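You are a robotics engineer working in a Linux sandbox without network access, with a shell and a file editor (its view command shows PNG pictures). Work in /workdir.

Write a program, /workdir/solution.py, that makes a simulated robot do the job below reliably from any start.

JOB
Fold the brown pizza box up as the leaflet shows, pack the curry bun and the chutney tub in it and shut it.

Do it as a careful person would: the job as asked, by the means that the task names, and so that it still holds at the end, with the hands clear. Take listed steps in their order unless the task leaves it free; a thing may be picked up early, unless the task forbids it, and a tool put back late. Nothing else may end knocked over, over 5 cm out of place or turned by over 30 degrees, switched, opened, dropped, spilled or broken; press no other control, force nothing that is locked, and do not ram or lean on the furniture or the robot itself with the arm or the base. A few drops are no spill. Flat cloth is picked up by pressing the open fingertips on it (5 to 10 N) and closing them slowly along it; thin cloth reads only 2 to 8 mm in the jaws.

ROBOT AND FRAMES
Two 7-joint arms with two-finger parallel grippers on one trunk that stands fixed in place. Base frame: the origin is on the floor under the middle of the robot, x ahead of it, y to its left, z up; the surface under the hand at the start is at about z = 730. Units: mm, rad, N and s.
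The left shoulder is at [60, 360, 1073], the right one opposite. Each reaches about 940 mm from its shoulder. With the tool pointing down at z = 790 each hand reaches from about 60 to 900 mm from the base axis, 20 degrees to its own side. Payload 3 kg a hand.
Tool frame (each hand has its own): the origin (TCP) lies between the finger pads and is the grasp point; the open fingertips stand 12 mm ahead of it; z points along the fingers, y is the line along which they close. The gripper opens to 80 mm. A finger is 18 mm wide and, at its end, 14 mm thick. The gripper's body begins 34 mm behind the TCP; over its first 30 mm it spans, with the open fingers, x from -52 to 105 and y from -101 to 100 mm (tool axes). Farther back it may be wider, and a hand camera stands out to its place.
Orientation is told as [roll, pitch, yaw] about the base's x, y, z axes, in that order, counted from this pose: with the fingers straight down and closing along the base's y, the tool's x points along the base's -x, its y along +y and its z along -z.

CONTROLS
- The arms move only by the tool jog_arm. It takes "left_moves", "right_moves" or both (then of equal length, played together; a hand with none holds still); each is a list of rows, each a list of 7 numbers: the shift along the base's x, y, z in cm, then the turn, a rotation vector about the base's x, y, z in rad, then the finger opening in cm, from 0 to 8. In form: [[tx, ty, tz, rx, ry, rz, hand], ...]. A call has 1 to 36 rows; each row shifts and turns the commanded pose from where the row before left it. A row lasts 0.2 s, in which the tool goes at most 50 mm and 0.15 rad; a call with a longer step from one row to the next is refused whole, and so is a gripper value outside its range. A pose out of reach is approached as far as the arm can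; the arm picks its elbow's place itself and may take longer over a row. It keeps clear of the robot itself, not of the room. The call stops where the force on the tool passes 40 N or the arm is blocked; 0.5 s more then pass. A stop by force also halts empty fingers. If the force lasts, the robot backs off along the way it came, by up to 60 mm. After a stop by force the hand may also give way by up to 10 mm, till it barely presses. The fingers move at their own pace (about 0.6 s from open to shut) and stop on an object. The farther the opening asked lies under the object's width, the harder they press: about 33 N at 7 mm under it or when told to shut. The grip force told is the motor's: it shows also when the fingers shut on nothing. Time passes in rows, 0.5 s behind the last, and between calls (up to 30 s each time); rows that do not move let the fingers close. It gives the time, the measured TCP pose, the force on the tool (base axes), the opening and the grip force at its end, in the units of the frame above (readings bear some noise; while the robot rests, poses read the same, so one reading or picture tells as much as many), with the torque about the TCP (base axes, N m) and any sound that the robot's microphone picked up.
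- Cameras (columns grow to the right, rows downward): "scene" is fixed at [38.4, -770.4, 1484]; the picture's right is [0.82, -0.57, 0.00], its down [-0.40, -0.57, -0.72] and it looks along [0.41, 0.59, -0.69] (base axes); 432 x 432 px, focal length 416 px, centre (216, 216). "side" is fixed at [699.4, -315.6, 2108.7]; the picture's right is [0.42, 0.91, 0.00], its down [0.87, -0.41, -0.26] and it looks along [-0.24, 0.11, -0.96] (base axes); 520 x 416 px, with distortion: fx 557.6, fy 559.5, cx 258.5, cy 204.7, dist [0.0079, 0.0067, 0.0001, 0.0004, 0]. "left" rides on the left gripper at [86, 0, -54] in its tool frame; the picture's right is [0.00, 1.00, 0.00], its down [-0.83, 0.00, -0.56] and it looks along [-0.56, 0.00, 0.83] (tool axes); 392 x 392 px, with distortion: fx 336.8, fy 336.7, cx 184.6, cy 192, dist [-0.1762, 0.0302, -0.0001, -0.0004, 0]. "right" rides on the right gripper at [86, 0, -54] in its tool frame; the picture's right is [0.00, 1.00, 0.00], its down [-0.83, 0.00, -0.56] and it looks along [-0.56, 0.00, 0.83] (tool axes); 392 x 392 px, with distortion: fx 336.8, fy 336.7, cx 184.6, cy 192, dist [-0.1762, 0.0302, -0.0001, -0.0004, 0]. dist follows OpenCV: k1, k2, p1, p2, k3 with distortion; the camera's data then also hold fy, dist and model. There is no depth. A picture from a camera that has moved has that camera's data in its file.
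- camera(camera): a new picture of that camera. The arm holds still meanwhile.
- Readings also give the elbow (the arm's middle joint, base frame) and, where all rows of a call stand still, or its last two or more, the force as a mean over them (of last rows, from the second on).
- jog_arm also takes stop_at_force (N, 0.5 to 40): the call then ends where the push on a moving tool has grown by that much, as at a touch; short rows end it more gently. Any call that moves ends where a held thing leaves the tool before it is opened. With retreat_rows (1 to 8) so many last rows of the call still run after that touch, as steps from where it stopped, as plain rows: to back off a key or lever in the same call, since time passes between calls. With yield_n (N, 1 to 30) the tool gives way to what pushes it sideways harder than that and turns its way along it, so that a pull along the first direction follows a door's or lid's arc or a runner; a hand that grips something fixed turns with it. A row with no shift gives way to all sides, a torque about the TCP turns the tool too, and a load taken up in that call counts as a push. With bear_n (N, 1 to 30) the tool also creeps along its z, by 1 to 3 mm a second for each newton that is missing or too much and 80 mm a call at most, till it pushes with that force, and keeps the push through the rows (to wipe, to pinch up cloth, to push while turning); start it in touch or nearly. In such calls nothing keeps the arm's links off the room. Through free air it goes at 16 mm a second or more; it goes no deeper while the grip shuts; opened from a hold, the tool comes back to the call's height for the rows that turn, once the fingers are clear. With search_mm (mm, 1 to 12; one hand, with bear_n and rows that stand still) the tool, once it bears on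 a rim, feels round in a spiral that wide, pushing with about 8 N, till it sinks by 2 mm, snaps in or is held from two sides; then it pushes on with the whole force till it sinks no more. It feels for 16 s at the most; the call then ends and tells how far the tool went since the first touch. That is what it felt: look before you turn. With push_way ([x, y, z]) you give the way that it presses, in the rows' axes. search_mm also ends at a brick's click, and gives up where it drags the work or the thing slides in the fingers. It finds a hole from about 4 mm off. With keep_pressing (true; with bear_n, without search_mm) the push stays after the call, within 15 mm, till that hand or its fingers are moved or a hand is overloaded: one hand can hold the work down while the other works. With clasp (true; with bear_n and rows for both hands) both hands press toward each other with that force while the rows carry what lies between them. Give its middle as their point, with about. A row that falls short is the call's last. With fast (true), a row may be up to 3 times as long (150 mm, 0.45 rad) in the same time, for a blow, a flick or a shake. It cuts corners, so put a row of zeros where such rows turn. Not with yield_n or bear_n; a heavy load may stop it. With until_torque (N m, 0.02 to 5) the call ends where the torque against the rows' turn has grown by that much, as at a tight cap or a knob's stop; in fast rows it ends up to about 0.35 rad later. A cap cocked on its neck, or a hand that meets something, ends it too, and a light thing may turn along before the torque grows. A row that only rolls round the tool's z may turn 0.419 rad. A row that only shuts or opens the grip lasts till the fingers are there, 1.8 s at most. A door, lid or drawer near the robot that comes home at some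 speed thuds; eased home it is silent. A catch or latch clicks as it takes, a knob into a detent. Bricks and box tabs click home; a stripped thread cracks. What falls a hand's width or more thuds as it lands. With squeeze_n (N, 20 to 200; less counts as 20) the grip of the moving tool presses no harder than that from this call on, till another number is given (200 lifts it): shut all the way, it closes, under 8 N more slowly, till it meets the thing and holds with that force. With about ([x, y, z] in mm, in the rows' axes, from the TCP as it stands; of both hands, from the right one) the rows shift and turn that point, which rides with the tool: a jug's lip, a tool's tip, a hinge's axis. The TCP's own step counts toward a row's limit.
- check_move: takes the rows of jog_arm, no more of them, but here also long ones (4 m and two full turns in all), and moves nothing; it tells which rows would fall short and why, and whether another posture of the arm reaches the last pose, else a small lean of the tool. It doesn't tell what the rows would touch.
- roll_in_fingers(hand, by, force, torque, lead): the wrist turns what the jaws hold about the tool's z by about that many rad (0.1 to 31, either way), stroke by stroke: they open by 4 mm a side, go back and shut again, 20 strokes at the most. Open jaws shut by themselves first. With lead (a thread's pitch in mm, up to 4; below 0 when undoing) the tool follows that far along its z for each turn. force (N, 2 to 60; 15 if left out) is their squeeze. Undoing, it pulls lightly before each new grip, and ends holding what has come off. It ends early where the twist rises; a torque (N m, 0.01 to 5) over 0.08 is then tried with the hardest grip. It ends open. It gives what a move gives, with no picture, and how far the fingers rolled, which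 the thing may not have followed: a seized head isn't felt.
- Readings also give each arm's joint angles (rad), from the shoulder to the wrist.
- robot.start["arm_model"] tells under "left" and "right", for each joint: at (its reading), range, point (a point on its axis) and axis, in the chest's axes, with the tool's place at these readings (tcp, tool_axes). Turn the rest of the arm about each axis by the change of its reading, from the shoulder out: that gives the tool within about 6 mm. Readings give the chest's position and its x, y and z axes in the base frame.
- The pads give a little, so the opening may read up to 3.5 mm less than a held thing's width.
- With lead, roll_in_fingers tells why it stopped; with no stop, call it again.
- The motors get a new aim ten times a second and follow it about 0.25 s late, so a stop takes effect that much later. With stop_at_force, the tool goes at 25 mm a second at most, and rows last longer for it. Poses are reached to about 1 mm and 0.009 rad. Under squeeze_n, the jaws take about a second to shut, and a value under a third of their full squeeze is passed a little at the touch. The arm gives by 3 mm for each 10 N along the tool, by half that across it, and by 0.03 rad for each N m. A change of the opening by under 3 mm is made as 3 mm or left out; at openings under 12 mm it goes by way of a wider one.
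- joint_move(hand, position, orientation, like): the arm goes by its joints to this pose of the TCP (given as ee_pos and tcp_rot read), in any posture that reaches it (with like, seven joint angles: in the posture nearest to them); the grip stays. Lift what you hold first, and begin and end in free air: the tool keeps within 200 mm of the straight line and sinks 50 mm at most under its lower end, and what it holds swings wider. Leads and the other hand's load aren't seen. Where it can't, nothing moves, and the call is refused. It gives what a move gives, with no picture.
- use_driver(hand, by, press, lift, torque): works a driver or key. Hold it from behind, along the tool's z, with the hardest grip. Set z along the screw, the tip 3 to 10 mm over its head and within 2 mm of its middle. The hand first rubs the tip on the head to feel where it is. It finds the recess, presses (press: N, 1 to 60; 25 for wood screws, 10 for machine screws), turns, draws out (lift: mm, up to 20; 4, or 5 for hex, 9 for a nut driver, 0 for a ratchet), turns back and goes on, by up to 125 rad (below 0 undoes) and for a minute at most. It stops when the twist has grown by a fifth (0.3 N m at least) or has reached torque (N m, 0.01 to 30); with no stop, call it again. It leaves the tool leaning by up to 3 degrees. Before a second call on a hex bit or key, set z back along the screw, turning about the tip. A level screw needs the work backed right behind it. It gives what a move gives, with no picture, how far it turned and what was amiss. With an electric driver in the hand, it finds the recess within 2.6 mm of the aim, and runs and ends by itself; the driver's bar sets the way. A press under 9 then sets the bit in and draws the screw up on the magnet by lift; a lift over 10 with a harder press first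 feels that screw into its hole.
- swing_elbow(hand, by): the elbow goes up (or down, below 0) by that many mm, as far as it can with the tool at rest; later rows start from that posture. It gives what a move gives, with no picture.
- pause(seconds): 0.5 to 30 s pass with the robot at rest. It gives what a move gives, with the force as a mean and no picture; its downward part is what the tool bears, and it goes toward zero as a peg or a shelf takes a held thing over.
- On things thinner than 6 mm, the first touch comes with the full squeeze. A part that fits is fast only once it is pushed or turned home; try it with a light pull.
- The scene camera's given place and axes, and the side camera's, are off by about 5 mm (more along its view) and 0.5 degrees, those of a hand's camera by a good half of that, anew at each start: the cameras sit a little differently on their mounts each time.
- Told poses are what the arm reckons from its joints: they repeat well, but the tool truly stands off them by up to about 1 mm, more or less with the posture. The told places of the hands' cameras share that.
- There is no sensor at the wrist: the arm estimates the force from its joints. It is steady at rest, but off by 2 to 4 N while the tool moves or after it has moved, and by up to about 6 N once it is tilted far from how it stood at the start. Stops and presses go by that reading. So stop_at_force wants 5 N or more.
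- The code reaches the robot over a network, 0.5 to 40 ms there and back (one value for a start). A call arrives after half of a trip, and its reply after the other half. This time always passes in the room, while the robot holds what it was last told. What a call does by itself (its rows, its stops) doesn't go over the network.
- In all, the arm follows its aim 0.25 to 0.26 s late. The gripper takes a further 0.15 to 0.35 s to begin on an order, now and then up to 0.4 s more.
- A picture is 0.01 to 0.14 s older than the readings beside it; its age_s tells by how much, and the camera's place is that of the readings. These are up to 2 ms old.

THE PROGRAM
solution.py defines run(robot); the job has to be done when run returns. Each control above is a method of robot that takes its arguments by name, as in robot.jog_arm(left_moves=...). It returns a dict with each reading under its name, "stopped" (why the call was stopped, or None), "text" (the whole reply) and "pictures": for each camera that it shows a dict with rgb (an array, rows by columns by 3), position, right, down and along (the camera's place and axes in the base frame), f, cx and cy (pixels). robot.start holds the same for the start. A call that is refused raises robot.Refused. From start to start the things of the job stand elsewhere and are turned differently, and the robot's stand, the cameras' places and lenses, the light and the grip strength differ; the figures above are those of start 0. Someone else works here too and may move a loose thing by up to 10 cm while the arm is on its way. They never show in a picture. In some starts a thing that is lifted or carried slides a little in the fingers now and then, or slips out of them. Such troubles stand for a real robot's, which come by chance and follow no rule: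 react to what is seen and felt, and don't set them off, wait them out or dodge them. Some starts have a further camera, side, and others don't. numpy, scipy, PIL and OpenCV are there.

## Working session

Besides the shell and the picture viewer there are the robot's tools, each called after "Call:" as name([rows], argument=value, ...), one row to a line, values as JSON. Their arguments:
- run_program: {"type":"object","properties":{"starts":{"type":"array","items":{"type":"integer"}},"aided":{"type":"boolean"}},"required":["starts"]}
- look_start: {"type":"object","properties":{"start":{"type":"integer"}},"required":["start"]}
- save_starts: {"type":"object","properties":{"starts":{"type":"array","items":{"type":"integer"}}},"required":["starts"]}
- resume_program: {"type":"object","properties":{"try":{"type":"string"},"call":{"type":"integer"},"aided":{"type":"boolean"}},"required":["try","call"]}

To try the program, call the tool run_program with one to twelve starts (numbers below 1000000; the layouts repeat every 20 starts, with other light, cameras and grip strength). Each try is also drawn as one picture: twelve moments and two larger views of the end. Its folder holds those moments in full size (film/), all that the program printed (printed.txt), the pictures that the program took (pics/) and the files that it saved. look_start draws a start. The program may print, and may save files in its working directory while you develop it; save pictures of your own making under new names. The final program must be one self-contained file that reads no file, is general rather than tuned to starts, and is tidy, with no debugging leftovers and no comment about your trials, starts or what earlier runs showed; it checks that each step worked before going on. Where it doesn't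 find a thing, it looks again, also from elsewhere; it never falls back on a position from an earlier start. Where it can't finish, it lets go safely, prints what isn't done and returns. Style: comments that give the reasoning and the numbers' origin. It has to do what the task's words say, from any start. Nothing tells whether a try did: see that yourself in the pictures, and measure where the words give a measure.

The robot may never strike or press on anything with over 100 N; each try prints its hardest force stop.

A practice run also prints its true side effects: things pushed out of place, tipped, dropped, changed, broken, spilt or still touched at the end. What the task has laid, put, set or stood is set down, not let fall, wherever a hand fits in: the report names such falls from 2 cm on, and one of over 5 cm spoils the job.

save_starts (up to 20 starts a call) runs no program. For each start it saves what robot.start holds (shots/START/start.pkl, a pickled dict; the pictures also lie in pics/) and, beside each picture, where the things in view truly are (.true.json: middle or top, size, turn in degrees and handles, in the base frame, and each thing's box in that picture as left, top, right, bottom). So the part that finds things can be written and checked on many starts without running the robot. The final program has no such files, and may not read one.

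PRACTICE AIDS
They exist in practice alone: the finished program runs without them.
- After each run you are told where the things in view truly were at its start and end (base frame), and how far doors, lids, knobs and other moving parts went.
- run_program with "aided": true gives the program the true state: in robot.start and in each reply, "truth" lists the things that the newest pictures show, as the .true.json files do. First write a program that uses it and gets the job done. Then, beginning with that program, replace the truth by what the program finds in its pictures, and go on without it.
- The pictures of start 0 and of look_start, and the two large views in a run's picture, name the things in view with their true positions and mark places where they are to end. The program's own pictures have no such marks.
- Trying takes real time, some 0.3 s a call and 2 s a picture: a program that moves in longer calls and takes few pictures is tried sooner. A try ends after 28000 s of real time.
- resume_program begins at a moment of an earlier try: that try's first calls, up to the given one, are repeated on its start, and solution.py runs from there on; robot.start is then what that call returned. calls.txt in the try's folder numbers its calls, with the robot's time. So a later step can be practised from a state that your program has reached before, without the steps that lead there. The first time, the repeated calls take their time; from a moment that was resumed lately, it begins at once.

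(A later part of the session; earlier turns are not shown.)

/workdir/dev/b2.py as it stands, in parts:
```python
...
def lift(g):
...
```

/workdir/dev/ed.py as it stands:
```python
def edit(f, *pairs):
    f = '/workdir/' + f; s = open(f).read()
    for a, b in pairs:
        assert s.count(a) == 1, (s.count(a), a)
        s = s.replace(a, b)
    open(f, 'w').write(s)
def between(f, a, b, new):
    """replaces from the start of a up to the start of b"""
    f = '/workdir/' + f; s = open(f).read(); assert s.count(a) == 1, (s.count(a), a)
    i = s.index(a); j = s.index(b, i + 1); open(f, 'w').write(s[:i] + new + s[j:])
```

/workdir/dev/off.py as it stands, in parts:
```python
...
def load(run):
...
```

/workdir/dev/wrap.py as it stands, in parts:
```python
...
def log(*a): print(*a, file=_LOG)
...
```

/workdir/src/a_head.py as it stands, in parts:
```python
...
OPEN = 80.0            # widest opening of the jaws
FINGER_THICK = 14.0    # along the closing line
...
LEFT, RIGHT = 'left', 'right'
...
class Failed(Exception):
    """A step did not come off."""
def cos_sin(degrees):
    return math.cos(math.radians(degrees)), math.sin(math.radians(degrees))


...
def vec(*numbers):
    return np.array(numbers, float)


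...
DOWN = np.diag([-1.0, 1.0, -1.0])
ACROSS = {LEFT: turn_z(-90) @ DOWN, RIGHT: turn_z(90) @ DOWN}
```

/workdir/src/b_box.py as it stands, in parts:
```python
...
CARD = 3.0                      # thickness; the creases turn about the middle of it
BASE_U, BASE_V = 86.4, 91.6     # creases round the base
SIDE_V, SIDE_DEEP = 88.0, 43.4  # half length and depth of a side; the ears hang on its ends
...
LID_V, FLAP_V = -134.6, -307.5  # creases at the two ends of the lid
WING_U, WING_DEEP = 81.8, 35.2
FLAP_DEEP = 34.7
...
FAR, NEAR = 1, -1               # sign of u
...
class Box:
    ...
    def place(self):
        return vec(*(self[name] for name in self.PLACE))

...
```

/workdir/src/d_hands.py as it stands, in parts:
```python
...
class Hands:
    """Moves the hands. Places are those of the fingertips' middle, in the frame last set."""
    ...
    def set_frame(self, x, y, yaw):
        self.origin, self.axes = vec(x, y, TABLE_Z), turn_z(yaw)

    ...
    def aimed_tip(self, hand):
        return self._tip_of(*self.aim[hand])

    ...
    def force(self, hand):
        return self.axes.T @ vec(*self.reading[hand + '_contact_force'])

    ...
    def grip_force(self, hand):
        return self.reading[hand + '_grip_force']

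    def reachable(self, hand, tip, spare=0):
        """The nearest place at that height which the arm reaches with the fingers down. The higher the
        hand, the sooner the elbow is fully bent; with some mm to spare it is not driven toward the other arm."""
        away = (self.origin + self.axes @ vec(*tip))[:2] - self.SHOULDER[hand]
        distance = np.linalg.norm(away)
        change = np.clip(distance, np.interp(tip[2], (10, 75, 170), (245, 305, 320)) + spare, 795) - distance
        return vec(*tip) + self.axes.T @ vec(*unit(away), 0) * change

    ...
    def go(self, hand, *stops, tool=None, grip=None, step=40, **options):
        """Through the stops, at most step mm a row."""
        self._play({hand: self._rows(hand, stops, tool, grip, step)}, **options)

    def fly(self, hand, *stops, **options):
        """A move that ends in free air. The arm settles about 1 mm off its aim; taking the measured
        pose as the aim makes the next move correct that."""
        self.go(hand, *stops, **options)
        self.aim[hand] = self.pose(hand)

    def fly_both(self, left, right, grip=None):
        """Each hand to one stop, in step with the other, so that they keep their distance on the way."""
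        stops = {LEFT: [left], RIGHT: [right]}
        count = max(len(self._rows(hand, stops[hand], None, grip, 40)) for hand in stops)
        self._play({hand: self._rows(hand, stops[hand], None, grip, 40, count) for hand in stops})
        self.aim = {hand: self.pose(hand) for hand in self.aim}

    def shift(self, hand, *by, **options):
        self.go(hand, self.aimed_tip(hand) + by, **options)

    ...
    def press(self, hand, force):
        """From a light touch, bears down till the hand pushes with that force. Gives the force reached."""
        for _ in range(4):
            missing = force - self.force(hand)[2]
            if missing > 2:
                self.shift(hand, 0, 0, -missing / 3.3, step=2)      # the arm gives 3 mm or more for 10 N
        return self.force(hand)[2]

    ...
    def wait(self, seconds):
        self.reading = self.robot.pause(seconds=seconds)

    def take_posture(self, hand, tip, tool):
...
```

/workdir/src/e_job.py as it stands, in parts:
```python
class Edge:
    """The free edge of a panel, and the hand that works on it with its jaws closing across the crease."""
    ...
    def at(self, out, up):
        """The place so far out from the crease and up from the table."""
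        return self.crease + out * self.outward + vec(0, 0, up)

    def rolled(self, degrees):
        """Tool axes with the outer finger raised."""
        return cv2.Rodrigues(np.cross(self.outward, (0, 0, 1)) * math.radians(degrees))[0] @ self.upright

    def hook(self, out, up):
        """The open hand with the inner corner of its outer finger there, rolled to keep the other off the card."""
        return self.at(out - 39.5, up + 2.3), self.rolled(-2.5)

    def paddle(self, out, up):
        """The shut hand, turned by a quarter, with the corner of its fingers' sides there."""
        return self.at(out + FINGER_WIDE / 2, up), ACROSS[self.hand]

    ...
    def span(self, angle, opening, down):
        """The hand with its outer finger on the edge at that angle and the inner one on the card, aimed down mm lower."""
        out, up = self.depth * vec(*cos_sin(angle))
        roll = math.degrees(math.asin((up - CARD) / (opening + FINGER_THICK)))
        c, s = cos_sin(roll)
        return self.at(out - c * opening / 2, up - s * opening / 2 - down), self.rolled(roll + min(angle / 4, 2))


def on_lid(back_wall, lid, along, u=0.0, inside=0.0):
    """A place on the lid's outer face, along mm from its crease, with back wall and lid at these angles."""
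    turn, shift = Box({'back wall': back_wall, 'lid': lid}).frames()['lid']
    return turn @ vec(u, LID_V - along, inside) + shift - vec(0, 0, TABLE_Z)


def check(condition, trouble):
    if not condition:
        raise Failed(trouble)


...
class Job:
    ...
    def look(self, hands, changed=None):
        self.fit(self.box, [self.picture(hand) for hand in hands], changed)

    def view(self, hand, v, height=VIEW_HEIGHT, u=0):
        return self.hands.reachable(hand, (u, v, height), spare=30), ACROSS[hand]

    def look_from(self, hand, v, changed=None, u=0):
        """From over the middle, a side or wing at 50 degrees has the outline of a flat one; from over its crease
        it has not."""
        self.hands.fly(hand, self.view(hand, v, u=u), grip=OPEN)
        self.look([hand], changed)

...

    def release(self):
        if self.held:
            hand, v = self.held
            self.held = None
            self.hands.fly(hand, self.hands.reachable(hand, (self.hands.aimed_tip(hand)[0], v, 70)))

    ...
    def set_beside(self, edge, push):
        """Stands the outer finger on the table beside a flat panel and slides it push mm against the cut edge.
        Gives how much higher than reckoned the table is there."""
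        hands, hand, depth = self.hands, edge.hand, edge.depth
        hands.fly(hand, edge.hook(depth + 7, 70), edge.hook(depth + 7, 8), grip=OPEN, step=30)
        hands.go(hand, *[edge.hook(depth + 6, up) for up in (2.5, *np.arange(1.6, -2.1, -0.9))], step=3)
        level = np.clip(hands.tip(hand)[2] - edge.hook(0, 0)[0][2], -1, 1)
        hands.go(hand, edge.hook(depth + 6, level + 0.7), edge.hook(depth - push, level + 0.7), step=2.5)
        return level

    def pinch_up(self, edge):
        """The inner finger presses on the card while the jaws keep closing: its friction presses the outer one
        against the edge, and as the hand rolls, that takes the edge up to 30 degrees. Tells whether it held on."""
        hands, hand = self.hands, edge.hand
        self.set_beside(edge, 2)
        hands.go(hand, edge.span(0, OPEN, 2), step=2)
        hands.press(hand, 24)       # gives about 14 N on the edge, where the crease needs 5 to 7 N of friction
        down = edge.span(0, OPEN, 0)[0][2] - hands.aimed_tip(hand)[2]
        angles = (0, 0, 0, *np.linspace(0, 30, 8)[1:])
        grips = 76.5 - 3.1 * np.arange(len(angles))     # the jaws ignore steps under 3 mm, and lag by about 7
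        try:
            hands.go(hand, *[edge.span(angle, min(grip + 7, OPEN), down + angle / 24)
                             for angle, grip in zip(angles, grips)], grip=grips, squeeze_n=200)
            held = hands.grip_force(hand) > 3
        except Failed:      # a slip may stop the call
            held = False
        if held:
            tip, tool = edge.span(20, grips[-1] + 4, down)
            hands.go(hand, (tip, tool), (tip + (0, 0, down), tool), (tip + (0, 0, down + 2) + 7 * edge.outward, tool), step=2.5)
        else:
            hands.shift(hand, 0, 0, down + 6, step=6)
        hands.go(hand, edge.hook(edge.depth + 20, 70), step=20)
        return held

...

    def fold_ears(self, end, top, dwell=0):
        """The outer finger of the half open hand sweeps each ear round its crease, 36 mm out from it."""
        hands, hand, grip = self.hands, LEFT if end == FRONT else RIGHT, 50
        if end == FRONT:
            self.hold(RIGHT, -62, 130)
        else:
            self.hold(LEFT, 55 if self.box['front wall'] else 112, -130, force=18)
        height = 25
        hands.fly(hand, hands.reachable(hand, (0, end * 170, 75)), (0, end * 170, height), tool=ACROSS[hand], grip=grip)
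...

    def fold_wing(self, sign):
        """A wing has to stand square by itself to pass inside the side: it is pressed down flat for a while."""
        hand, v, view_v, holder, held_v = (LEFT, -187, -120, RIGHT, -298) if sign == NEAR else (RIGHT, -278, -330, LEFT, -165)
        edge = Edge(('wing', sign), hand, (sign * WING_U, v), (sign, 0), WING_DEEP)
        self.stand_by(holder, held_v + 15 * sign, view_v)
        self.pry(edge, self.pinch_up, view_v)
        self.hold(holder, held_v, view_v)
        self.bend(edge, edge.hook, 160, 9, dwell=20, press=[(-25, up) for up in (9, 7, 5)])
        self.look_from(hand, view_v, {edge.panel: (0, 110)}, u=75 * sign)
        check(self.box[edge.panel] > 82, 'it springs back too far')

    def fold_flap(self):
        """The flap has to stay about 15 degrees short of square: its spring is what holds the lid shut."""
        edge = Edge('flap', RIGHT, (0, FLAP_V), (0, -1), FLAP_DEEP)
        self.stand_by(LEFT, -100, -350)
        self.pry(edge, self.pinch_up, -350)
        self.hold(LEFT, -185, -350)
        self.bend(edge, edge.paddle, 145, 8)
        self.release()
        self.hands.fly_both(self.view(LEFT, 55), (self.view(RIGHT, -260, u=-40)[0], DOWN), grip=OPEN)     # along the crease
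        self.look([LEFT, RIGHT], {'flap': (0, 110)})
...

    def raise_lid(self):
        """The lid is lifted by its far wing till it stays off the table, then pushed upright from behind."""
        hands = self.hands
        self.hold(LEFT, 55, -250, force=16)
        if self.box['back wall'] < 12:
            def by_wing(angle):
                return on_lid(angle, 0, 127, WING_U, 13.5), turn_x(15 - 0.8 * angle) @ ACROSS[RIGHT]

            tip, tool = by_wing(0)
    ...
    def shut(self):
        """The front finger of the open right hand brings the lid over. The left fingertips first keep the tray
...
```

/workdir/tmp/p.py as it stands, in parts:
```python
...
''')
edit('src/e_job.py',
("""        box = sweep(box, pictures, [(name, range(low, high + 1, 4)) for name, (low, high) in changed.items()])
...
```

View /workdir/tmp/a.png

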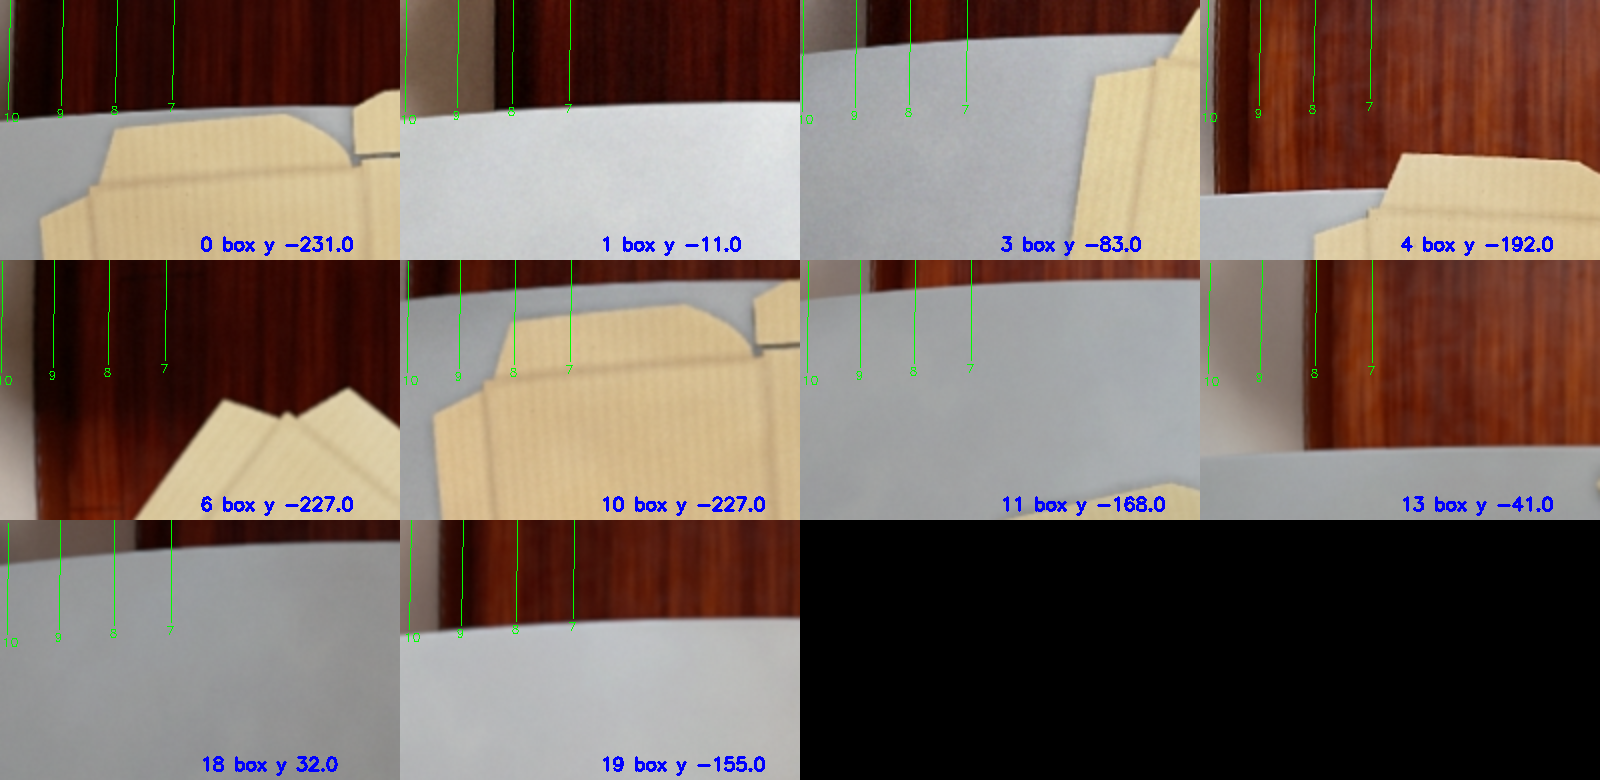

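```bash
cd /workdir; cat > tmp/t12.py <<'EOF'
import pickle, sys, numpy as np
S = pickle.load(open(f'runs/{sys.argv[1]}/shots.pkl', 'rb')); last = None
def sw(r, h):
    s = np.array([60, 360 if h == 'left' else -360, 1073.]); w = np.array(r[h + '_ee_pos']) + (0, 0, 210); e = np.array(r[h + '_elbow']) - s
    a = (w - s) / np.linalg.norm(w - s); up = np.array([0, 0, 1.]) - a[2] * a; up /= np.linalg.norm(up); side = np.cross(up, a)
    return np.degrees(np.arctan2(e @ side, e @ up))
for d in S[::int(sys.argv[2])]:
    r = d['reading']
    if r['time'] == last: continue
    last = r['time']
    print(d['n'], *[f"{h[0]} {np.round(r[h + '_ee_pos']).astype(int)} e{np.round(r[h + '_elbow']).astype(int)} sw {sw(r, h):.0f} |" for h in ('left', 'right')], np.round(r['right_joint angles'], 1).tolist())
EOF
python3 tmp/t12.py 078_start11 3; ./lg 078_start11 '!!|SHORT|STOP|==' 210;  ./lg 078_start10 '!!|SHORT|STOP|==' 210
```

```text
2 l [ 435  300 1061] e[  66  357 1400] sw -0 | r [ 435  -90 1061] e[ 122 -321 1391] sw -1 | [0.3, -0.0, 0.3, 2.1, 0.2, 1.4, 0.5]
6 l [ 435   61 1061] e[ 134  313 1387] sw 2 | r [ 435 -369 1061] e[  63 -363 1400] sw -1 | [0.0, -0.2, -0.0, 2.3, -0.0, 1.5, -0.0]
13 l [399 -22 842] e[ 262  316 1326] sw 25 | r [ 480 -404  843] e[  97 -683 1108] sw -83 | [1.4, -1.4, -1.7, 2.5, -1.6, 1.4, -1.0]
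17 l [404 -42 912] e[ 226  322 1352] sw 21 | r [ 445 -239  831] e[ 211 -646 1122] sw -80 | [1.8, -1.4, -1.7, 2.6, -1.6, 1.4, -0.6]
51 l [399 -43 911] e[ 235  330 1347] sw 24 | r [ 445 -239  831] e[ 211 -645 1123] sw -80 | [1.8, -1.4, -1.7, 2.6, -1.6, 1.3, -0.6]
63 l [322 -58 912] e[ 205  319 1363] sw 20 | r [ 442 -224  745] e[ 239 -633 1086] sw -84 | [1.9, -1.4, -1.9, 2.5, -1.8, 1.3, -0.5]
76 l [395 -26 912] e[ 233  346 1349] sw 25 | r [ 397 -266  912] e[ 133 -662 1173] sw -72 | [1.5, -1.3, -1.4, 2.8, -1.3, 1.4, -0.4]
91 l [394  -4 913] e[ 203  342 1366] sw 18 | r [ 395 -204  832] e[ 222 -630 1160] sw -74 | [1.8, -1.3, -1.7, 2.7, -1.5, 1.2, -0.2]
116 l [393  -3 912] e[ 187  326 1372] sw 14 | r [ 398 -191  832] e[ 236 -621 1160] sw -74 | [1.9, -1.3, -1.7, 2.7, -1.5, 1.2, -0.2]
130 l [390 -22 832] e[ 259  307 1326] sw 24 | r [ 396 -263  912] e[ 136 -660 1177] sw -71 | [1.6, -1.3, -1.4, 2.8, -1.3, 1.4, -0.4]
148 l [391  -5 912] e[ 187  326 1372] sw 14 | r [ 396 -197  832] e[ 171 -365 1380] sw -10 | [2.4, -0.2, -2.0, 2.8, -0.4, 0.3, -0.8]
170 l [391  36 911] e[ 146  321 1386] sw 6 | r [ 397 -198  745] e[ 285 -473 1281] sw -39 | [2.4, -0.7, -2.3, 2.6, -1.5, 0.5, -0.1]
194 l [392  34 911] e[ 147  319 1385] sw 6 | r [ 398 -198  745] e[ 285 -474 1281] sw -39 | [2.4, -0.7, -2.3, 2.6, -1.5, 0.5, -0.1]
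235 l [391  -7 912] e[ 213  348 1362] sw 21 | r [ 398 -267  912] e[  59 -403 1397] sw -7 | [0.6, -0.3, -0.4, 2.9, -0.2, 0.6, -1.2]
254 l [393 -85 745] e[ 322  260 1241] sw 35 | r [ 398 -269  912] e[  49 -368 1399] sw -1 | [0.3, -0.3, -0.1, 2.9, -0.0, 0.6, -1.3]
269 l [390   9 982] e[ 156  367 1385] sw 15 | r [ 409 -370  983] e[  44 -678 1145] sw -78 | [1.3, -1.4, -1.2, 2.7, -1.2, 1.6, -0.7]
273 l [ 398 -258  913] e[ 279  187 1243] sw 36 | r [ 402 -452  831] e[ -11 -675 1123] sw -81 | [1.1, -1.4, -1.7, 2.7, -1.6, 1.4, -0.9]
299 l [ 396 -258  913] e[ 281  189 1242] sw 37 | r [ 402 -436  833] e[  -1 -677 1122] sw -81 | [1.1, -1.4, -1.7, 2.7, -1.6, 1.4, -0.9]
313 l [ 400 -287  832] e[ 284  150 1183] sw 40 | r [ 404 -466  912] e[ -32 -666 1142] sw -78 | [1.0, -1.4, -1.4, 2.7, -1.4, 1.5, -1.0]
336 l [ 400 -287  832] e[ 284  150 1184] sw 39 | r [ 392 -468  912] e[ -46 -658 1154] sw -76 | [1.0, -1.4, -1.4, 2.7, -1.3, 1.4, -1.0]
369 l [ 400 -286  832] e[ 284  150 1185] sw 39 | r [ 394 -468  911] e[ -45 -652 1175] sw -72 | [1.0, -1.3, -1.4, 2.8, -1.3, 1.4, -1.0]
382 l [ 378 -297  832] e[ 279  144 1184] sw 40 | r [ 392 -471  913] e[ -48 -649 1182] sw -70 | [0.9, -1.3, -1.4, 2.8, -1.3, 1.3, -0.9]
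398 l [ 385 -236  832] e[ 292  188 1225] sw 37 | r [ 383 -494  911] e[ -68 -641 1179] sw -71 | [0.9, -1.3, -1.4, 2.8, -1.3, 1.4, -1.0]
422 l [409  17 982] e[ 161  366 1384] sw 15 | r [ 409 -362  982] e[  50 -677 1152] sw -76 | [1.3, -1.4, -1.2, 2.7, -1.2, 1.6, -0.6]
435 l [ 387 -231  831] e[ 292  190 1228] sw 36 | r [ 385 -488  905] e[  65 -420 1394] sw -10 | [0.4, -0.2, -0.8, 2.7, -0.3, 0.8, -1.6]
449 l [407 -72 913] e[ 242  308 1339] sw 24 | r [ 410 -386  912] e[  32 -536 1347] sw -33 | [1.0, -0.6, -1.2, 2.8, -0.9, 0.8, 0.6]
461 l [417  25 982] e[ 162  371 1383] sw 15 | r [ 409 -352  982] e[  59 -676 1155] sw -76 | [1.3, -1.4, -1.2, 2.7, -1.2, 1.6, -0.6]
474 l [ 388 -224  832] e[ 294  195 1230] sw 36 | r [ 389 -480  906] e[  69 -416 1395] sw -9 | [0.4, -0.2, -0.7, 2.7, -0.3, 0.8, -1.6]
493 l [431  31 982] e[ 166  369 1382] sw 15 | r [ 410 -344  982] e[  66 -675 1158] sw -75 | [1.3, -1.4, -1.2, 2.7, -1.2, 1.6, -0.5]
497 l [ 391 -216  832] e[ 297  201 1233] sw 36 | r [ 390 -474  912] e[ -50 -661 1136] sw -79 | [1.0, -1.4, -1.4, 2.7, -1.4, 1.5, -0.9]
== find the blank t=0 elbows [array([ 136.,  337., 1390.]), array([ 106., -348., 1396.])]
== fold the near side up t=18 elbows [array([ 262.,  316., 1326.]), array([  97., -683., 1108.])]
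== move the blank to free room t=110 elbows [array([ 205.,  319., 1363.]), array([ 239., -633., 1086.])]
== fold the far side up t=131 elbows [array([ 233.,  346., 1349.]), array([ 133., -662., 1173.])]
== fold the back ears in t=223 elbows [array([ 242.,  337., 1343.]), array([ 262., -612., 1122.])]
== fold the front ears in t=251 elbows [array([ 304.,  275., 1273.]), array([  86., -506., 1364.])]
== fold the front wall up t=277 elbows [array([ 197.,  334., 1368.]), array([ 285., -473., 1281.])]
== lock the inner wall t=360 elbows [array([ 140.,  315., 1386.]), array([ 285., -474., 1280.])]
== move the tray within reach t=422 elbows [array([ 213.,  348., 1362.]), array([  59., -403., 1397.])]
== set the back ears t=422 elbows [array([ 213.,  348., 1362.]), array([  59., -403., 1397.])]
== fold the near wing t=467 elbows [array([ 322.,  260., 1241.]), array([  49., -368., 1399.])]
[259] set_beside L(-9.2 -126.5 159.2) F(1 1 -0) SHORT row 1 (row 1: the arm would meet the other arm; short by 13.0 mm and 0.0 rad)
!! fold the near wing Failed('left hand out of reach, approached as far as the arm can: row 1 (row 1: the arm would meet the other arm; short by 13.0 mm and 0.0 rad)')
== fold the far wing t=568 elbows [array([ 261.,  188., 1264.]), array([  21., -684., 1090.])]
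[321] pinch_up R(77.3 -277.8 1.9) F(-1 0 2) STOP stopped in row 2 (right hand): the force on the tool passed its limit at 40 N (the readings are from after the
[332] pinch_up R(80.2 -278.8 3.0) F(-0 -2 2) box<392 -134 732 -2/0> STOP stopped in row 6 (right hand): the force on the tool passed its limit at 40 N (the readings are from after the
[343] pinch_up R(78.6 -277.5 2.0) F(-0 -0 0) STOP stopped in row 2 (right hand): the force on the tool passed its limit at 40 N (the readings are from after the
[365] pinch_up R(76.6 -278.4 2.1) F(-1 -0 0) STOP stopped in row 2 (right hand): the force on the tool passed its limit at 40 N (the readings are from after the
== fold the flap t=701 elbows [array([ 279.,  125., 1133.]), array([   7., -661., 1187.])]
[404] pinch_up R(-0.7 -304.8 2.0) F(0 3 2) box<396 -130 732 -6/0> STOP stopped in row 5 (right hand): the force on the tool passed its limit at 40 N (the readings are from after the
[411] set_beside R(-0.5 -309.0 2.4) F(-1 2 0) STOP stopped in row 2 (left hand): the arm was blocked (hand on the other arm); the commanded pose is now the measu
!! fold the flap Failed('stopped in row 2 (left hand): the arm was blocked (hand on the other arm); the commanded pose is now the measured one')
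!! fold the flap Failed('it springs back too far')
[484] bend R(0.0 -355.3 1.5) F(-0 -0 0) STOP stopped in row 4 (left hand): the arm was blocked (hand on something outside); the commanded pose is now the m
!! fold the flap Failed('stopped in row 4 (left hand): the arm was blocked (hand on something outside); the commanded pose is now the measured one')
[503] pinch_up R(-1.0 -305.1 3.0) F(-1 -0 1) g48.2/0.9N box<399 -104 732 -6/0> STOP stopped in row 10 (right hand): the force on the tool passed its limit at 40 N (the readings are from after th
[504] pinch_up R(-0.7 -304.8 7.6) F(-1 -0 -0) SHORT row 2 (row 2: the arm would meet the other arm; short by 3.0 mm and 0.0 rad)
!! fold the flap Failed('right hand out of reach, approached as far as the arm can: row 2 (row 2: the arm would meet the other arm; short by 3.0 mm and 0.0 rad)')
[508] let_go R(-1.0 -304.9 9.5) F(-1 0 -2) SHORT row 1 (row 1: the arm would meet the other arm; short by 15.0 mm and 0.0 rad)
== find the blank t=0 elbows [array([ 130.,  324., 1390.]), array([  46., -358., 1399.])]
== fold the near side up t=18 elbows [array([ 263.,  282., 1317.]), array([ -57., -661., 1122.])]
== move the blank to free room t=78 elbows [array([ 202.,  291., 1359.]), array([ 245., -493., 1307.])]
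== fold the far side up t=96 elbows [array([ 271.,  281., 1310.]), array([  38., -564., 1327.])]
== fold the back ears in t=203 elbows [array([ 274.,  276., 1305.]), array([ 236., -523., 1294.])]
== fold the front ears in t=231 elbows [array([ 305.,  217., 1235.]), array([  42., -488., 1373.])]
[141] hold R(-0.1 -61.4 6.8) F(0 -2 -2) STOP stopped in row 5 (left hand): the arm was blocked (arm near the other arm); the commanded pose is now the meas
!! fold the front ears in Failed('stopped in row 5 (left hand): the arm was blocked (arm near the other arm); the commanded pose is now the measured one')
== fold the front wall up t=279 elbows [array([ 262.,  293., 1321.]), array([ 143., -675., 1103.])]
== lock the inner wall t=361 elbows [array([ 240.,  310., 1341.]), array([ 143., -674., 1104.])]
== move the tray within reach t=423 elbows [array([ 257.,  290., 1324.]), array([  50., -223., 1369.])]
== set the back ears t=442 elbows [array([ 227.,  333., 1353.]), array([   4., -204., 1354.])]
== fold the near wing t=486 elbows [array([ 321.,  258., 1241.]), array([  53., -369., 1399.])]
[280] set_beside L(-9.2 -129.4 158.4) F(1 -1 1) SHORT row 1 (row 1: the arm would meet the other arm; short by 11.0 mm and 0.0 rad)
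!! fold the near wing Failed('left hand out of reach, approached as far as the arm can: row 1 (row 1: the arm would meet the other arm; short by 11.0 mm and 0.0 rad)')
[305] pinch_up L(-91.0 -186.5 44.6) F(1 -1 2) SHORT row 2 (row 2: the arm would meet the other arm; short by 9.0 mm and 0.052 rad)
!! fold the near wing Failed('left hand out of reach, approached as far as the arm can: row 2 (row 2: the arm would meet the other arm; short by 9.0 mm and 0.052 rad)')
```

```bash
cd /workdir; cp -r src tmp/src_bak2; cat > tmp/e1.py <<'EOF'
import sys; sys.path.insert(0,'dev')
from ed import *
between('src/e_job.py', "    def paddle(self, out, up):", "def on_lid(", '''    def span(self, out, up, opening, down):
        """The hand with that corner there and its inner finger on the card, aimed down mm lower to press. The
        wrist gives by 2 degrees under that press."""
        roll = math.degrees(math.asin((up - CARD) / (opening + FINGER_THICK)))
        c, s = cos_sin(roll)
        return self.at(out - c * opening / 2, up - s * opening / 2 - down), self.rolled(roll + np.clip(up / 2.5, 0, 2))

    def against(self, angle, overlap=0.0):
        """Out and up for that corner when the panel stands at the angle and the finger reaches overlap mm past its
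        edge: at first the edge lies on the finger's pad, from 110 degrees on the corner on the panel's face."""
        c, s = cos_sin(angle)
        pad_c, pad_s = cos_sin(max(angle, 90 + angle / 5.5))
        return vec(self.depth * c + CARD / 2 * s - overlap * pad_c, self.depth * s + CARD / 2 * (1 - c) - overlap * pad_s)


''')
between('src/e_job.py', "    def pinch_up(self, edge):", "    def fold_ears(", '''    def press_card(self, edge, out, up, force):
        """Lowers the open hand till its inner finger presses on the card; gives how far under that it is aimed."""
        self.hands.go(edge.hand, edge.span(out, up, OPEN, 2), step=2)
        self.hands.press(edge.hand, force)
        return edge.span(out, up, OPEN, 0)[0][2] - self.hands.aimed_tip(edge.hand)[2]

    def pinch_up(self, edge):
        """The inner finger presses on the card while the jaws keep closing: its friction presses the outer one
        against the edge, and as the hand rolls, that takes the edge up to 30 degrees. Tells whether it held on."""
        hands, hand = self.hands, edge.hand
        self.set_beside(edge, 2)
        down = self.press_card(edge, edge.depth, 0, 22)     # gives 13 N on the edge; the crease needs 5 to 7 N of lift
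        angles = (0, 0, 0, *np.linspace(0, 30, 8)[1:])
        grips = 76.5 - 3.1 * np.arange(len(angles))     # the jaws ignore steps under 3 mm, and lag by about 7
        try:
            hands.go(hand, *[edge.span(*edge.against(angle), min(grip + 7, OPEN), down + angle / 24)
                             for angle, grip in zip(angles, grips)], grip=grips, squeeze_n=200)
            held = hands.grip_force(hand) > 3
        except Failed:      # a slip may stop the call
            held = False
        if held:
            tip, tool = edge.span(*edge.against(20), grips[-1] + 4, down)
            hands.go(hand, (tip, tool), (tip + (0, 0, down + 2), tool), (tip + (0, 0, down + 4) + 7 * edge.outward, tool),
                     step=2.5)
        else:
            hands.shift(hand, 0, 0, down + 6, step=6)
        self.rise(hand)
        return held

    def drag_up(self, edge):
        """For an edge too far from its crease for the jaws: with the card held down, the finger is pressed against
        it by the arm and takes it up by friction."""
        hands, hand = self.hands, edge.hand
        level = self.set_beside(edge, 3.5)
        hands.go(hand, edge.hook(edge.depth - 3.5, level - 1.5), edge.hook(edge.depth - 8, level - 1.5),
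                 edge.hook(edge.depth - 8, 10), step=2.5)
        hands.go(hand, *[edge.hook(*(edge.depth - 8, edge.depth - 2) * vec(*cos_sin(angle)) + (0.7, 0))
                         for angle in range(12, 43, 6)], step=6)
        held = hands.force(hand) @ edge.outward > 3
        hands.go(hand, edge.hook(edge.depth + 6, 45), edge.hook(edge.depth + 6, 80), step=20)
        return held

    def pry(self, edge, lift, view_v):
        """Gets a flat panel off the table. A crease keeps about 0.56 of what it is bent past 10 degrees, so even
        a lift that slips leaves the edge a little up for the next one."""
        if self.box[edge.panel] > 15:
            return
        for _ in range(6):
            held = lift(edge)
            self.look_from(edge.hand, view_v, {edge.panel: (0, 24)})
            if self.box[edge.panel] > (4 if held else 12):
                return
        raise Failed('its edge does not come off the table')

    def fold_over(self, edge, top, overlap, dwell=0):
        """The inner finger stays pressed on one spot of the card, while the closing jaws and the rolling hand take
        the outer one round the crease to the angle top. The longer it stays there, the less it springs back."""
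        hands, hand, rest = self.hands, edge.hand, self.box[edge.panel]
        way = np.array([edge.against(angle, min(overlap, 4 + angle / 4)) for angle in np.linspace(rest, top, 40)])
        way = np.maximum([way[0] + (4, 0), *way], (-99, 0.5))
        self.descend(hand, *edge.hook(way[0, 0], way[0, 1] + 7))
        down = self.press_card(edge, *way[0], 20)
        spot = way[0, 0] - math.sqrt((OPEN + FINGER_THICK) ** 2 - (way[0, 1] - CARD) ** 2), CARD
        widths = np.linalg.norm(way - spot, axis=1) - FINGER_THICK
        openings = np.linspace(OPEN, widths[-1], int((OPEN - widths[-1]) / 3.1) + 1)
        stops = [edge.span(*(np.interp(-opening, -widths, column) for column in way.T), opening, down) for opening in openings]
        hands.go(hand, *stops, grip=np.maximum(openings - 6.2, openings[-1] - 3.1), squeeze_n=200)
        if dwell:
            hands.wait(dwell)
        hands.go(hand, *stops[-3::-2], grip=openings[-3::-2])
        hands.shift(hand, 0, 0, down + 6, step=6)
        self.rise(hand)

    def fold_side(self, sign):
        edge = Edge(('side', sign), LEFT, (sign * BASE_U, 0), (sign, 0), SIDE_DEEP)
        self.look_from(LEFT, 100)
        self.pry(edge, self.pinch_up, 100)
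        self.fold_over(edge, 122, 19, dwell=20)
        self.look_from(LEFT, 130, {edge.panel: (0, 90)}, u=80 * sign)
        check(self.box[edge.panel] > 50, 'it does not stay up')

''')
edit('src/e_job.py', ("""        hands.fly(hand, edge.hook(depth + 7, 70), edge.hook(depth + 7, 8), grip=OPEN, step=30)
        hands.go(hand, *[edge.hook(depth + 6""", """        self.descend(hand, *edge.hook(depth + 7, 8))
        hands.go(hand, *[edge.hook(depth + 6"""),
 ("""    def release(self):""", '''    def descend(self, hand, tip, tool):
        """Brings the open hand down from over the walls to the place."""
        self.hands.fly(hand, *[self.hands.reachable(hand, (*tip[:2], w)) for w in (75, 48) if w > tip[2]], tip,
                       tool=tool, grip=OPEN, step=30)

    def rise(self, hand):
        """Takes the hand up over the walls."""
        u, v, w = self.hands.aimed_tip(hand)
        self.hands.fly(hand, *[self.hands.reachable(hand, (u, v, max(w, height))) for height in (48, 75)], step=25)

    def release(self):'''))
between('src/e_job.py', "    def fold_wing(self, sign):", "    def raise_lid(self):", '''    def fold_wing(self, sign):
        """A wing has to stand square by itself to pass inside the side: it is pressed nearly flat for a while."""
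        edge = Edge(('wing', sign), RIGHT, (sign * WING_U, -235), (sign, 0), WING_DEEP)
        self.look_from(RIGHT, -330)
        self.pry(edge, self.pinch_up, -330)
        self.fold_over(edge, 160, 9, dwell=20)
        self.look_from(RIGHT, -330, {edge.panel: (0, 110)}, u=75 * sign)
        check(self.box[edge.panel] > 82, 'it springs back too far')

    def fold_flap(self):
        """The flap has to stay about 15 degrees short of square: its spring is what holds the lid shut."""
        edge = Edge('flap', RIGHT, (0, FLAP_V), (0, -1), FLAP_DEEP)
        self.look_from(RIGHT, -350)
        self.pry(edge, self.pinch_up, -350)
        self.fold_over(edge, 145, 9)
        self.hands.fly_both(self.view(LEFT, 55), (self.view(RIGHT, -260, u=-40)[0], DOWN), grip=OPEN)     # along the crease
        self.look([LEFT, RIGHT], {'flap': (0, 110)})
        check(self.box['flap'] > 55, 'it springs back too far')

''')
EOF
python3 tmp/e1.py
cat > tmp/extra.py <<'EOF'
Hands.POSTURE[RIGHT] = [0.3, -0.2, -0.4, 2.3, -0.2, 0.9, -1.4]
def _prep(self):
    self.release(); self.hands.fly(LEFT, self.view(LEFT, 150)); self.hands.set_frame(0, 0, 0); self.hands.fly(RIGHT, (470, -400, 220))
    self.hands.take_posture(RIGHT, (480, -400, 200), ACROSS[RIGHT]); self.hands.set_frame(*self.box.place); log(self.hands.reading['right_joint angles'])
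Job.steps = lambda self: [('set the back ears', None), ('prep', lambda: _prep(self)), ('far wing', lambda: self.fold_wing(FAR)), ('near wing', lambda: self.fold_wing(NEAR)), ('flap', self.fold_flap)]
EOF
./mk trust=0 tries=1 run=062_start13 after=set_the_back extra=tmp/extra.py
```

```text
resume 062_start13 call 184
```

Call:
resume_program(try="062_start13", call=184, aided=true)

```text
start 13: the program ran to its end; ended at 449 s after 77 calls; force stops 5, the hardest at 40 N; side effects: none; picture: runs/079_start13/film.png
truly, at the start (base frame, mm): brown pizza box middle [510.0, -41.0, 731.0], turned 143.0 degrees; curry bun middle [637.0, 252.0, 757.0], turned -70.0 degrees; brown pizza box inside top [509.0, -42.0, 733.0], turned 143.0 degrees; chutney tub middle [533.0, 215.0, 756.0], turned -70.0 degrees; brown pizza box left side middle [596.0, -106.0, 731.0], turned to 0.0 degrees (shut 90.0, open 0.0); brown pizza box left back ear middle [527.0, -196.0, 731.0], turned to 0.0 degrees (shut 90.0, open 0.0); pizza box leaflet middle [807.0, -156.0, 863.0], turned -87.0 degrees; brown pizza box left front ear middle [666.0, -15.0, 731.0], turned to -0.0 degrees (shut 90.0, open 0.0); brown pizza box back wall middle [441.0, -131.0, 731.0], turned to -0.0 degrees (shut 90.0, open 0.0); serving board middle [599.0, 238.0, 736.0], turned -70.0 degrees; brown pizza box front wall middle [579.0, 49.0, 731.0], turned to -0.0 degrees (shut 90.0, open 0.0); brown pizza box wall top middle [594.0, 69.0, 731.0], turned to -0.0 degrees (shut 90.0, open 0.0); brown pizza box right side middle [424.0, 25.0, 731.0], turned to 0.0 degrees (shut 90.0, open 0.0); brown pizza box inner wall middle [609.0, 88.0, 731.0], turned to 0.0 degrees (shut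 90.0, open 0.0); brown pizza box left lid wing middle [452.0, -279.0, 731.0], turned to 0.0 degrees (shut 90.0, open 0.0); brown pizza box right back ear middle [356.0, -65.0, 731.0], turned to 0.0 degrees (shut 90.0, open 0.0)
truly, at the end (base frame, mm): brown pizza box middle [445.0, -110.0, 732.0], turned 174.0 degrees; curry bun middle [637.0, 252.0, 757.0], turned -70.0 degrees; brown pizza box inside top [445.0, -112.0, 733.0], turned 174.0 degrees; chutney tub middle [533.0, 215.0, 756.0], turned -70.0 degrees; brown pizza box inner wall middle [456.0, -7.0, 780.0], turned to 55.4 degrees (shut 90.0, open 0.0); brown pizza box wall top middle [458.0, 11.0, 766.0], turned to 47.4 degrees (shut 90.0, open 0.0); brown pizza box right front ear middle [388.0, -8.0, 760.0], turned to 75.1 degrees (shut 90.0, open 0.0); brown pizza box front wall middle [457.0, -4.0, 747.0], turned to 45.6 degrees (shut 90.0, open 0.0); brown pizza box left front ear middle [523.0, -21.0, 759.0], turned to 72.2 degrees (shut 90.0, open 0.0); brown pizza box lid flap middle [410.0, -433.0, 732.0], turned to 0.4 degrees (shut 90.0, open 0.0); brown pizza box lid middle [421.0, -330.0, 731.0], turned to 0.0 degrees (shut 90.0, open 0.0); brown pizza box right side middle [353.0, -100.0, 752.0], turned to 72.0 degrees (shut 90.0, open 0.0); brown pizza box left lid wing middle [519.0, -343.0, 732.0], turned to 0.4 degrees (shut 90.0, open 0.0); brown pizza box left side middle [537.0, -120.0, 752.0], turned to 74.4 degrees (shut 90.0, open 0.0); brown pizza box right lid wing middle [323.0, -322.0, 732.0], turned to 0.4 degrees (shut 90.0, open 0.0); brown pizza box right back ear middle [366.0, -187.0, 759.0], turned to 97.4 degrees (shut 90.0, open 0.0)
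truly, parts that move: brown pizza box left side turns from 90 (shut) to 0 (open) degrees: 0 at the start, 0 to 86.7 on the way, 74.4 at the end; brown pizza box left back ear turns from 90 (shut) to 0 (open) degrees: 0 at the start, 0 to 96.8 on the way, 96.6 at the end; brown pizza box left front ear turns from 90 (shut) to 0 (open) degrees: -0 at the start, -0 to 73.5 on the way, 72.2 at the end; brown pizza box back wall turns from 90 (shut) to 0 (open) degrees: -0 at the start, -0.1 to -0 on the way, -0 at the end; brown pizza box front wall turns from 90 (shut) to 0 (open) degrees: -0 at the start, -0 to 87.8 on the way, 45.6 at the end; brown pizza box wall top turns from 90 (shut) to 0 (open) degrees: -0 at the start, -0 to 63.3 on the way, 47.4 at the end; brown pizza box right side turns from 90 (shut) to 0 (open) degrees: 0 at the start, 0 to 86.7 on the way, 72 at the end; brown pizza box inner wall turns from 90 (shut) to 0 (open) degrees: 0 at the start, 0 to 89.3 on the way, 55.4 at the end
Could not far wing: its edge does not come off the table
Not done: far wing; near wing; flap
```

```bash
cd /workdir; ./lg 079 . 170 | grep -vE 'press R|descend|set_beside|look_from' | sed 's/ Lfe.*iw 98.5.//'
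```

```text
== prep t=350 elbows [array([ 339.,  277., 1221.]), array([ 163., -612., 1254.])]
[185] release L(0.2 54.3 70.0) F(0 1 -2) Ls=75 Rs=73 fw=47 wt=48 iw=56 box<451 -119 731 2/0>
[186] logged L(-0.1 149.3 170.2) F(-0 -2 -1)
[187] logged R(470.2 -399.5 220.2) F(-0 2 -0)
[188] take_posture R(480.5 -400.1 199.2) F(-1 -0 1)
[0.073, -0.161, -0.171, 2.63, -0.049, 0.674, -1.63]
== far wing t=356 elbows [array([ 241.,  369., 1344.]), array([  90., -372., 1398.])]
    fit 0.86 0.2s err(-0.9 -0.5 -0.3)
[194] press_card R(75.8 -235.8 2.2) F(-6 -1 10)
[197] pinch_up R(84.1 -235.9 10.3) F(-7 2 16) g48.6/1.2N box<456 -118 732 1/0>
[198] pinch_up R(85.5 -235.5 16.2) F(-1 1 -0)
[199] rise R(84.9 -236.3 73.7) F(-1 2 0)
    fit 0.99 0.3s err(-0.8 -1.0 0.6) Lw 3/1
[205] press_card R(77.2 -235.7 2.0) F(-3 0 8)
[208] pinch_up R(76.3 -235.8 2.1) F(-6 1 4) STOP stopped in row 2 (right hand): the force on the tool passed its limit at 40 N (the readings are from after the
[209] pinch_up R(76.8 -235.7 14.8) F(-1 -2 -2) box<453 -117 732 0/0>
[210] rise R(76.9 -235.5 74.5) F(1 -1 -0)
    fit 0.87 0.3s err(-0.1 -1.3 0.1) Lw 2/1
[216] press_card R(77.4 -235.4 2.3) F(-1 -1 7)
[219] pinch_up R(78.8 -235.2 2.2) F(-1 -2 1) STOP stopped in row 2 (right hand): the force on the tool passed its limit at 40 N (the readings are from after the
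[220] pinch_up R(79.1 -235.6 15.4) F(1 1 -0) box<448 -114 731 -2/0>
[221] rise R(78.7 -235.5 75.3) F(-1 1 0)
    fit 0.84 0.3s err(-0.6 -0.9 -0.3) Lw 2/1
[227] press_card R(76.5 -234.9 2.1) F(-2 -1 7)
[230] pinch_up R(77.4 -235.0 2.1) F(-0 -0 1) STOP stopped in row 3 (right hand): the force on the tool passed its limit at 40 N (the readings are from after the
[231] pinch_up R(77.4 -235.1 14.9) F(0 -1 -2) box<443 -111 731 -5/0>
[232] rise R(78.1 -235.5 74.8) F(-1 -1 -0)
    fit 0.81 0.3s err(-0.4 -0.7 0.1) Lw 2/1
[238] press_card R(76.8 -234.6 2.0) F(-4 0 8)
[241] pinch_up R(80.8 -234.1 6.1) F(-1 2 4) box<447 -110 732 -5/0> STOP stopped in row 8 (right hand): the force on the tool passed its limit at 40 N (the readings are fr
[242] pinch_up R(81.1 -234.5 18.5) F(-1 0 0)
[243] rise R(80.7 -234.5 73.6) F(-1 -2 -1)
    fit 0.84 0.3s err(-1.3 -0.2 -0.2) Lw 2/1
[249] press_card R(76.7 -234.7 2.2) F(-4 2 8)
[253] pinch_up R(77.7 -234.7 2.2) F(-2 -0 1) STOP stopped in row 2 (right hand): the force on the tool passed its limit at 40 N (the readings are from after the
[254] pinch_up R(78.0 -234.7 15.3) F(0 -0 -0) box<445 -110 732 -6/0>
[255] rise R(77.9 -235.1 74.2) F(-0 -1 -2)
    fit 0.82 0.3s err(-0.9 -0.9 0.0) Lw 2/0
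!! far wing Failed('its edge does not come off the table')
[258] let_go L(-9.6 127.6 170.3) F(-2 0 -2)
[259] let_go L(-9.7 127.6 170.3) F(-2 0 -2)
[260] let_go R(6.6 -329.4 169.7) F(-0 1 -0)
[261] let_go R(6.6 -329.4 169.7) F(-0 0 -0)
real time 159 s
```

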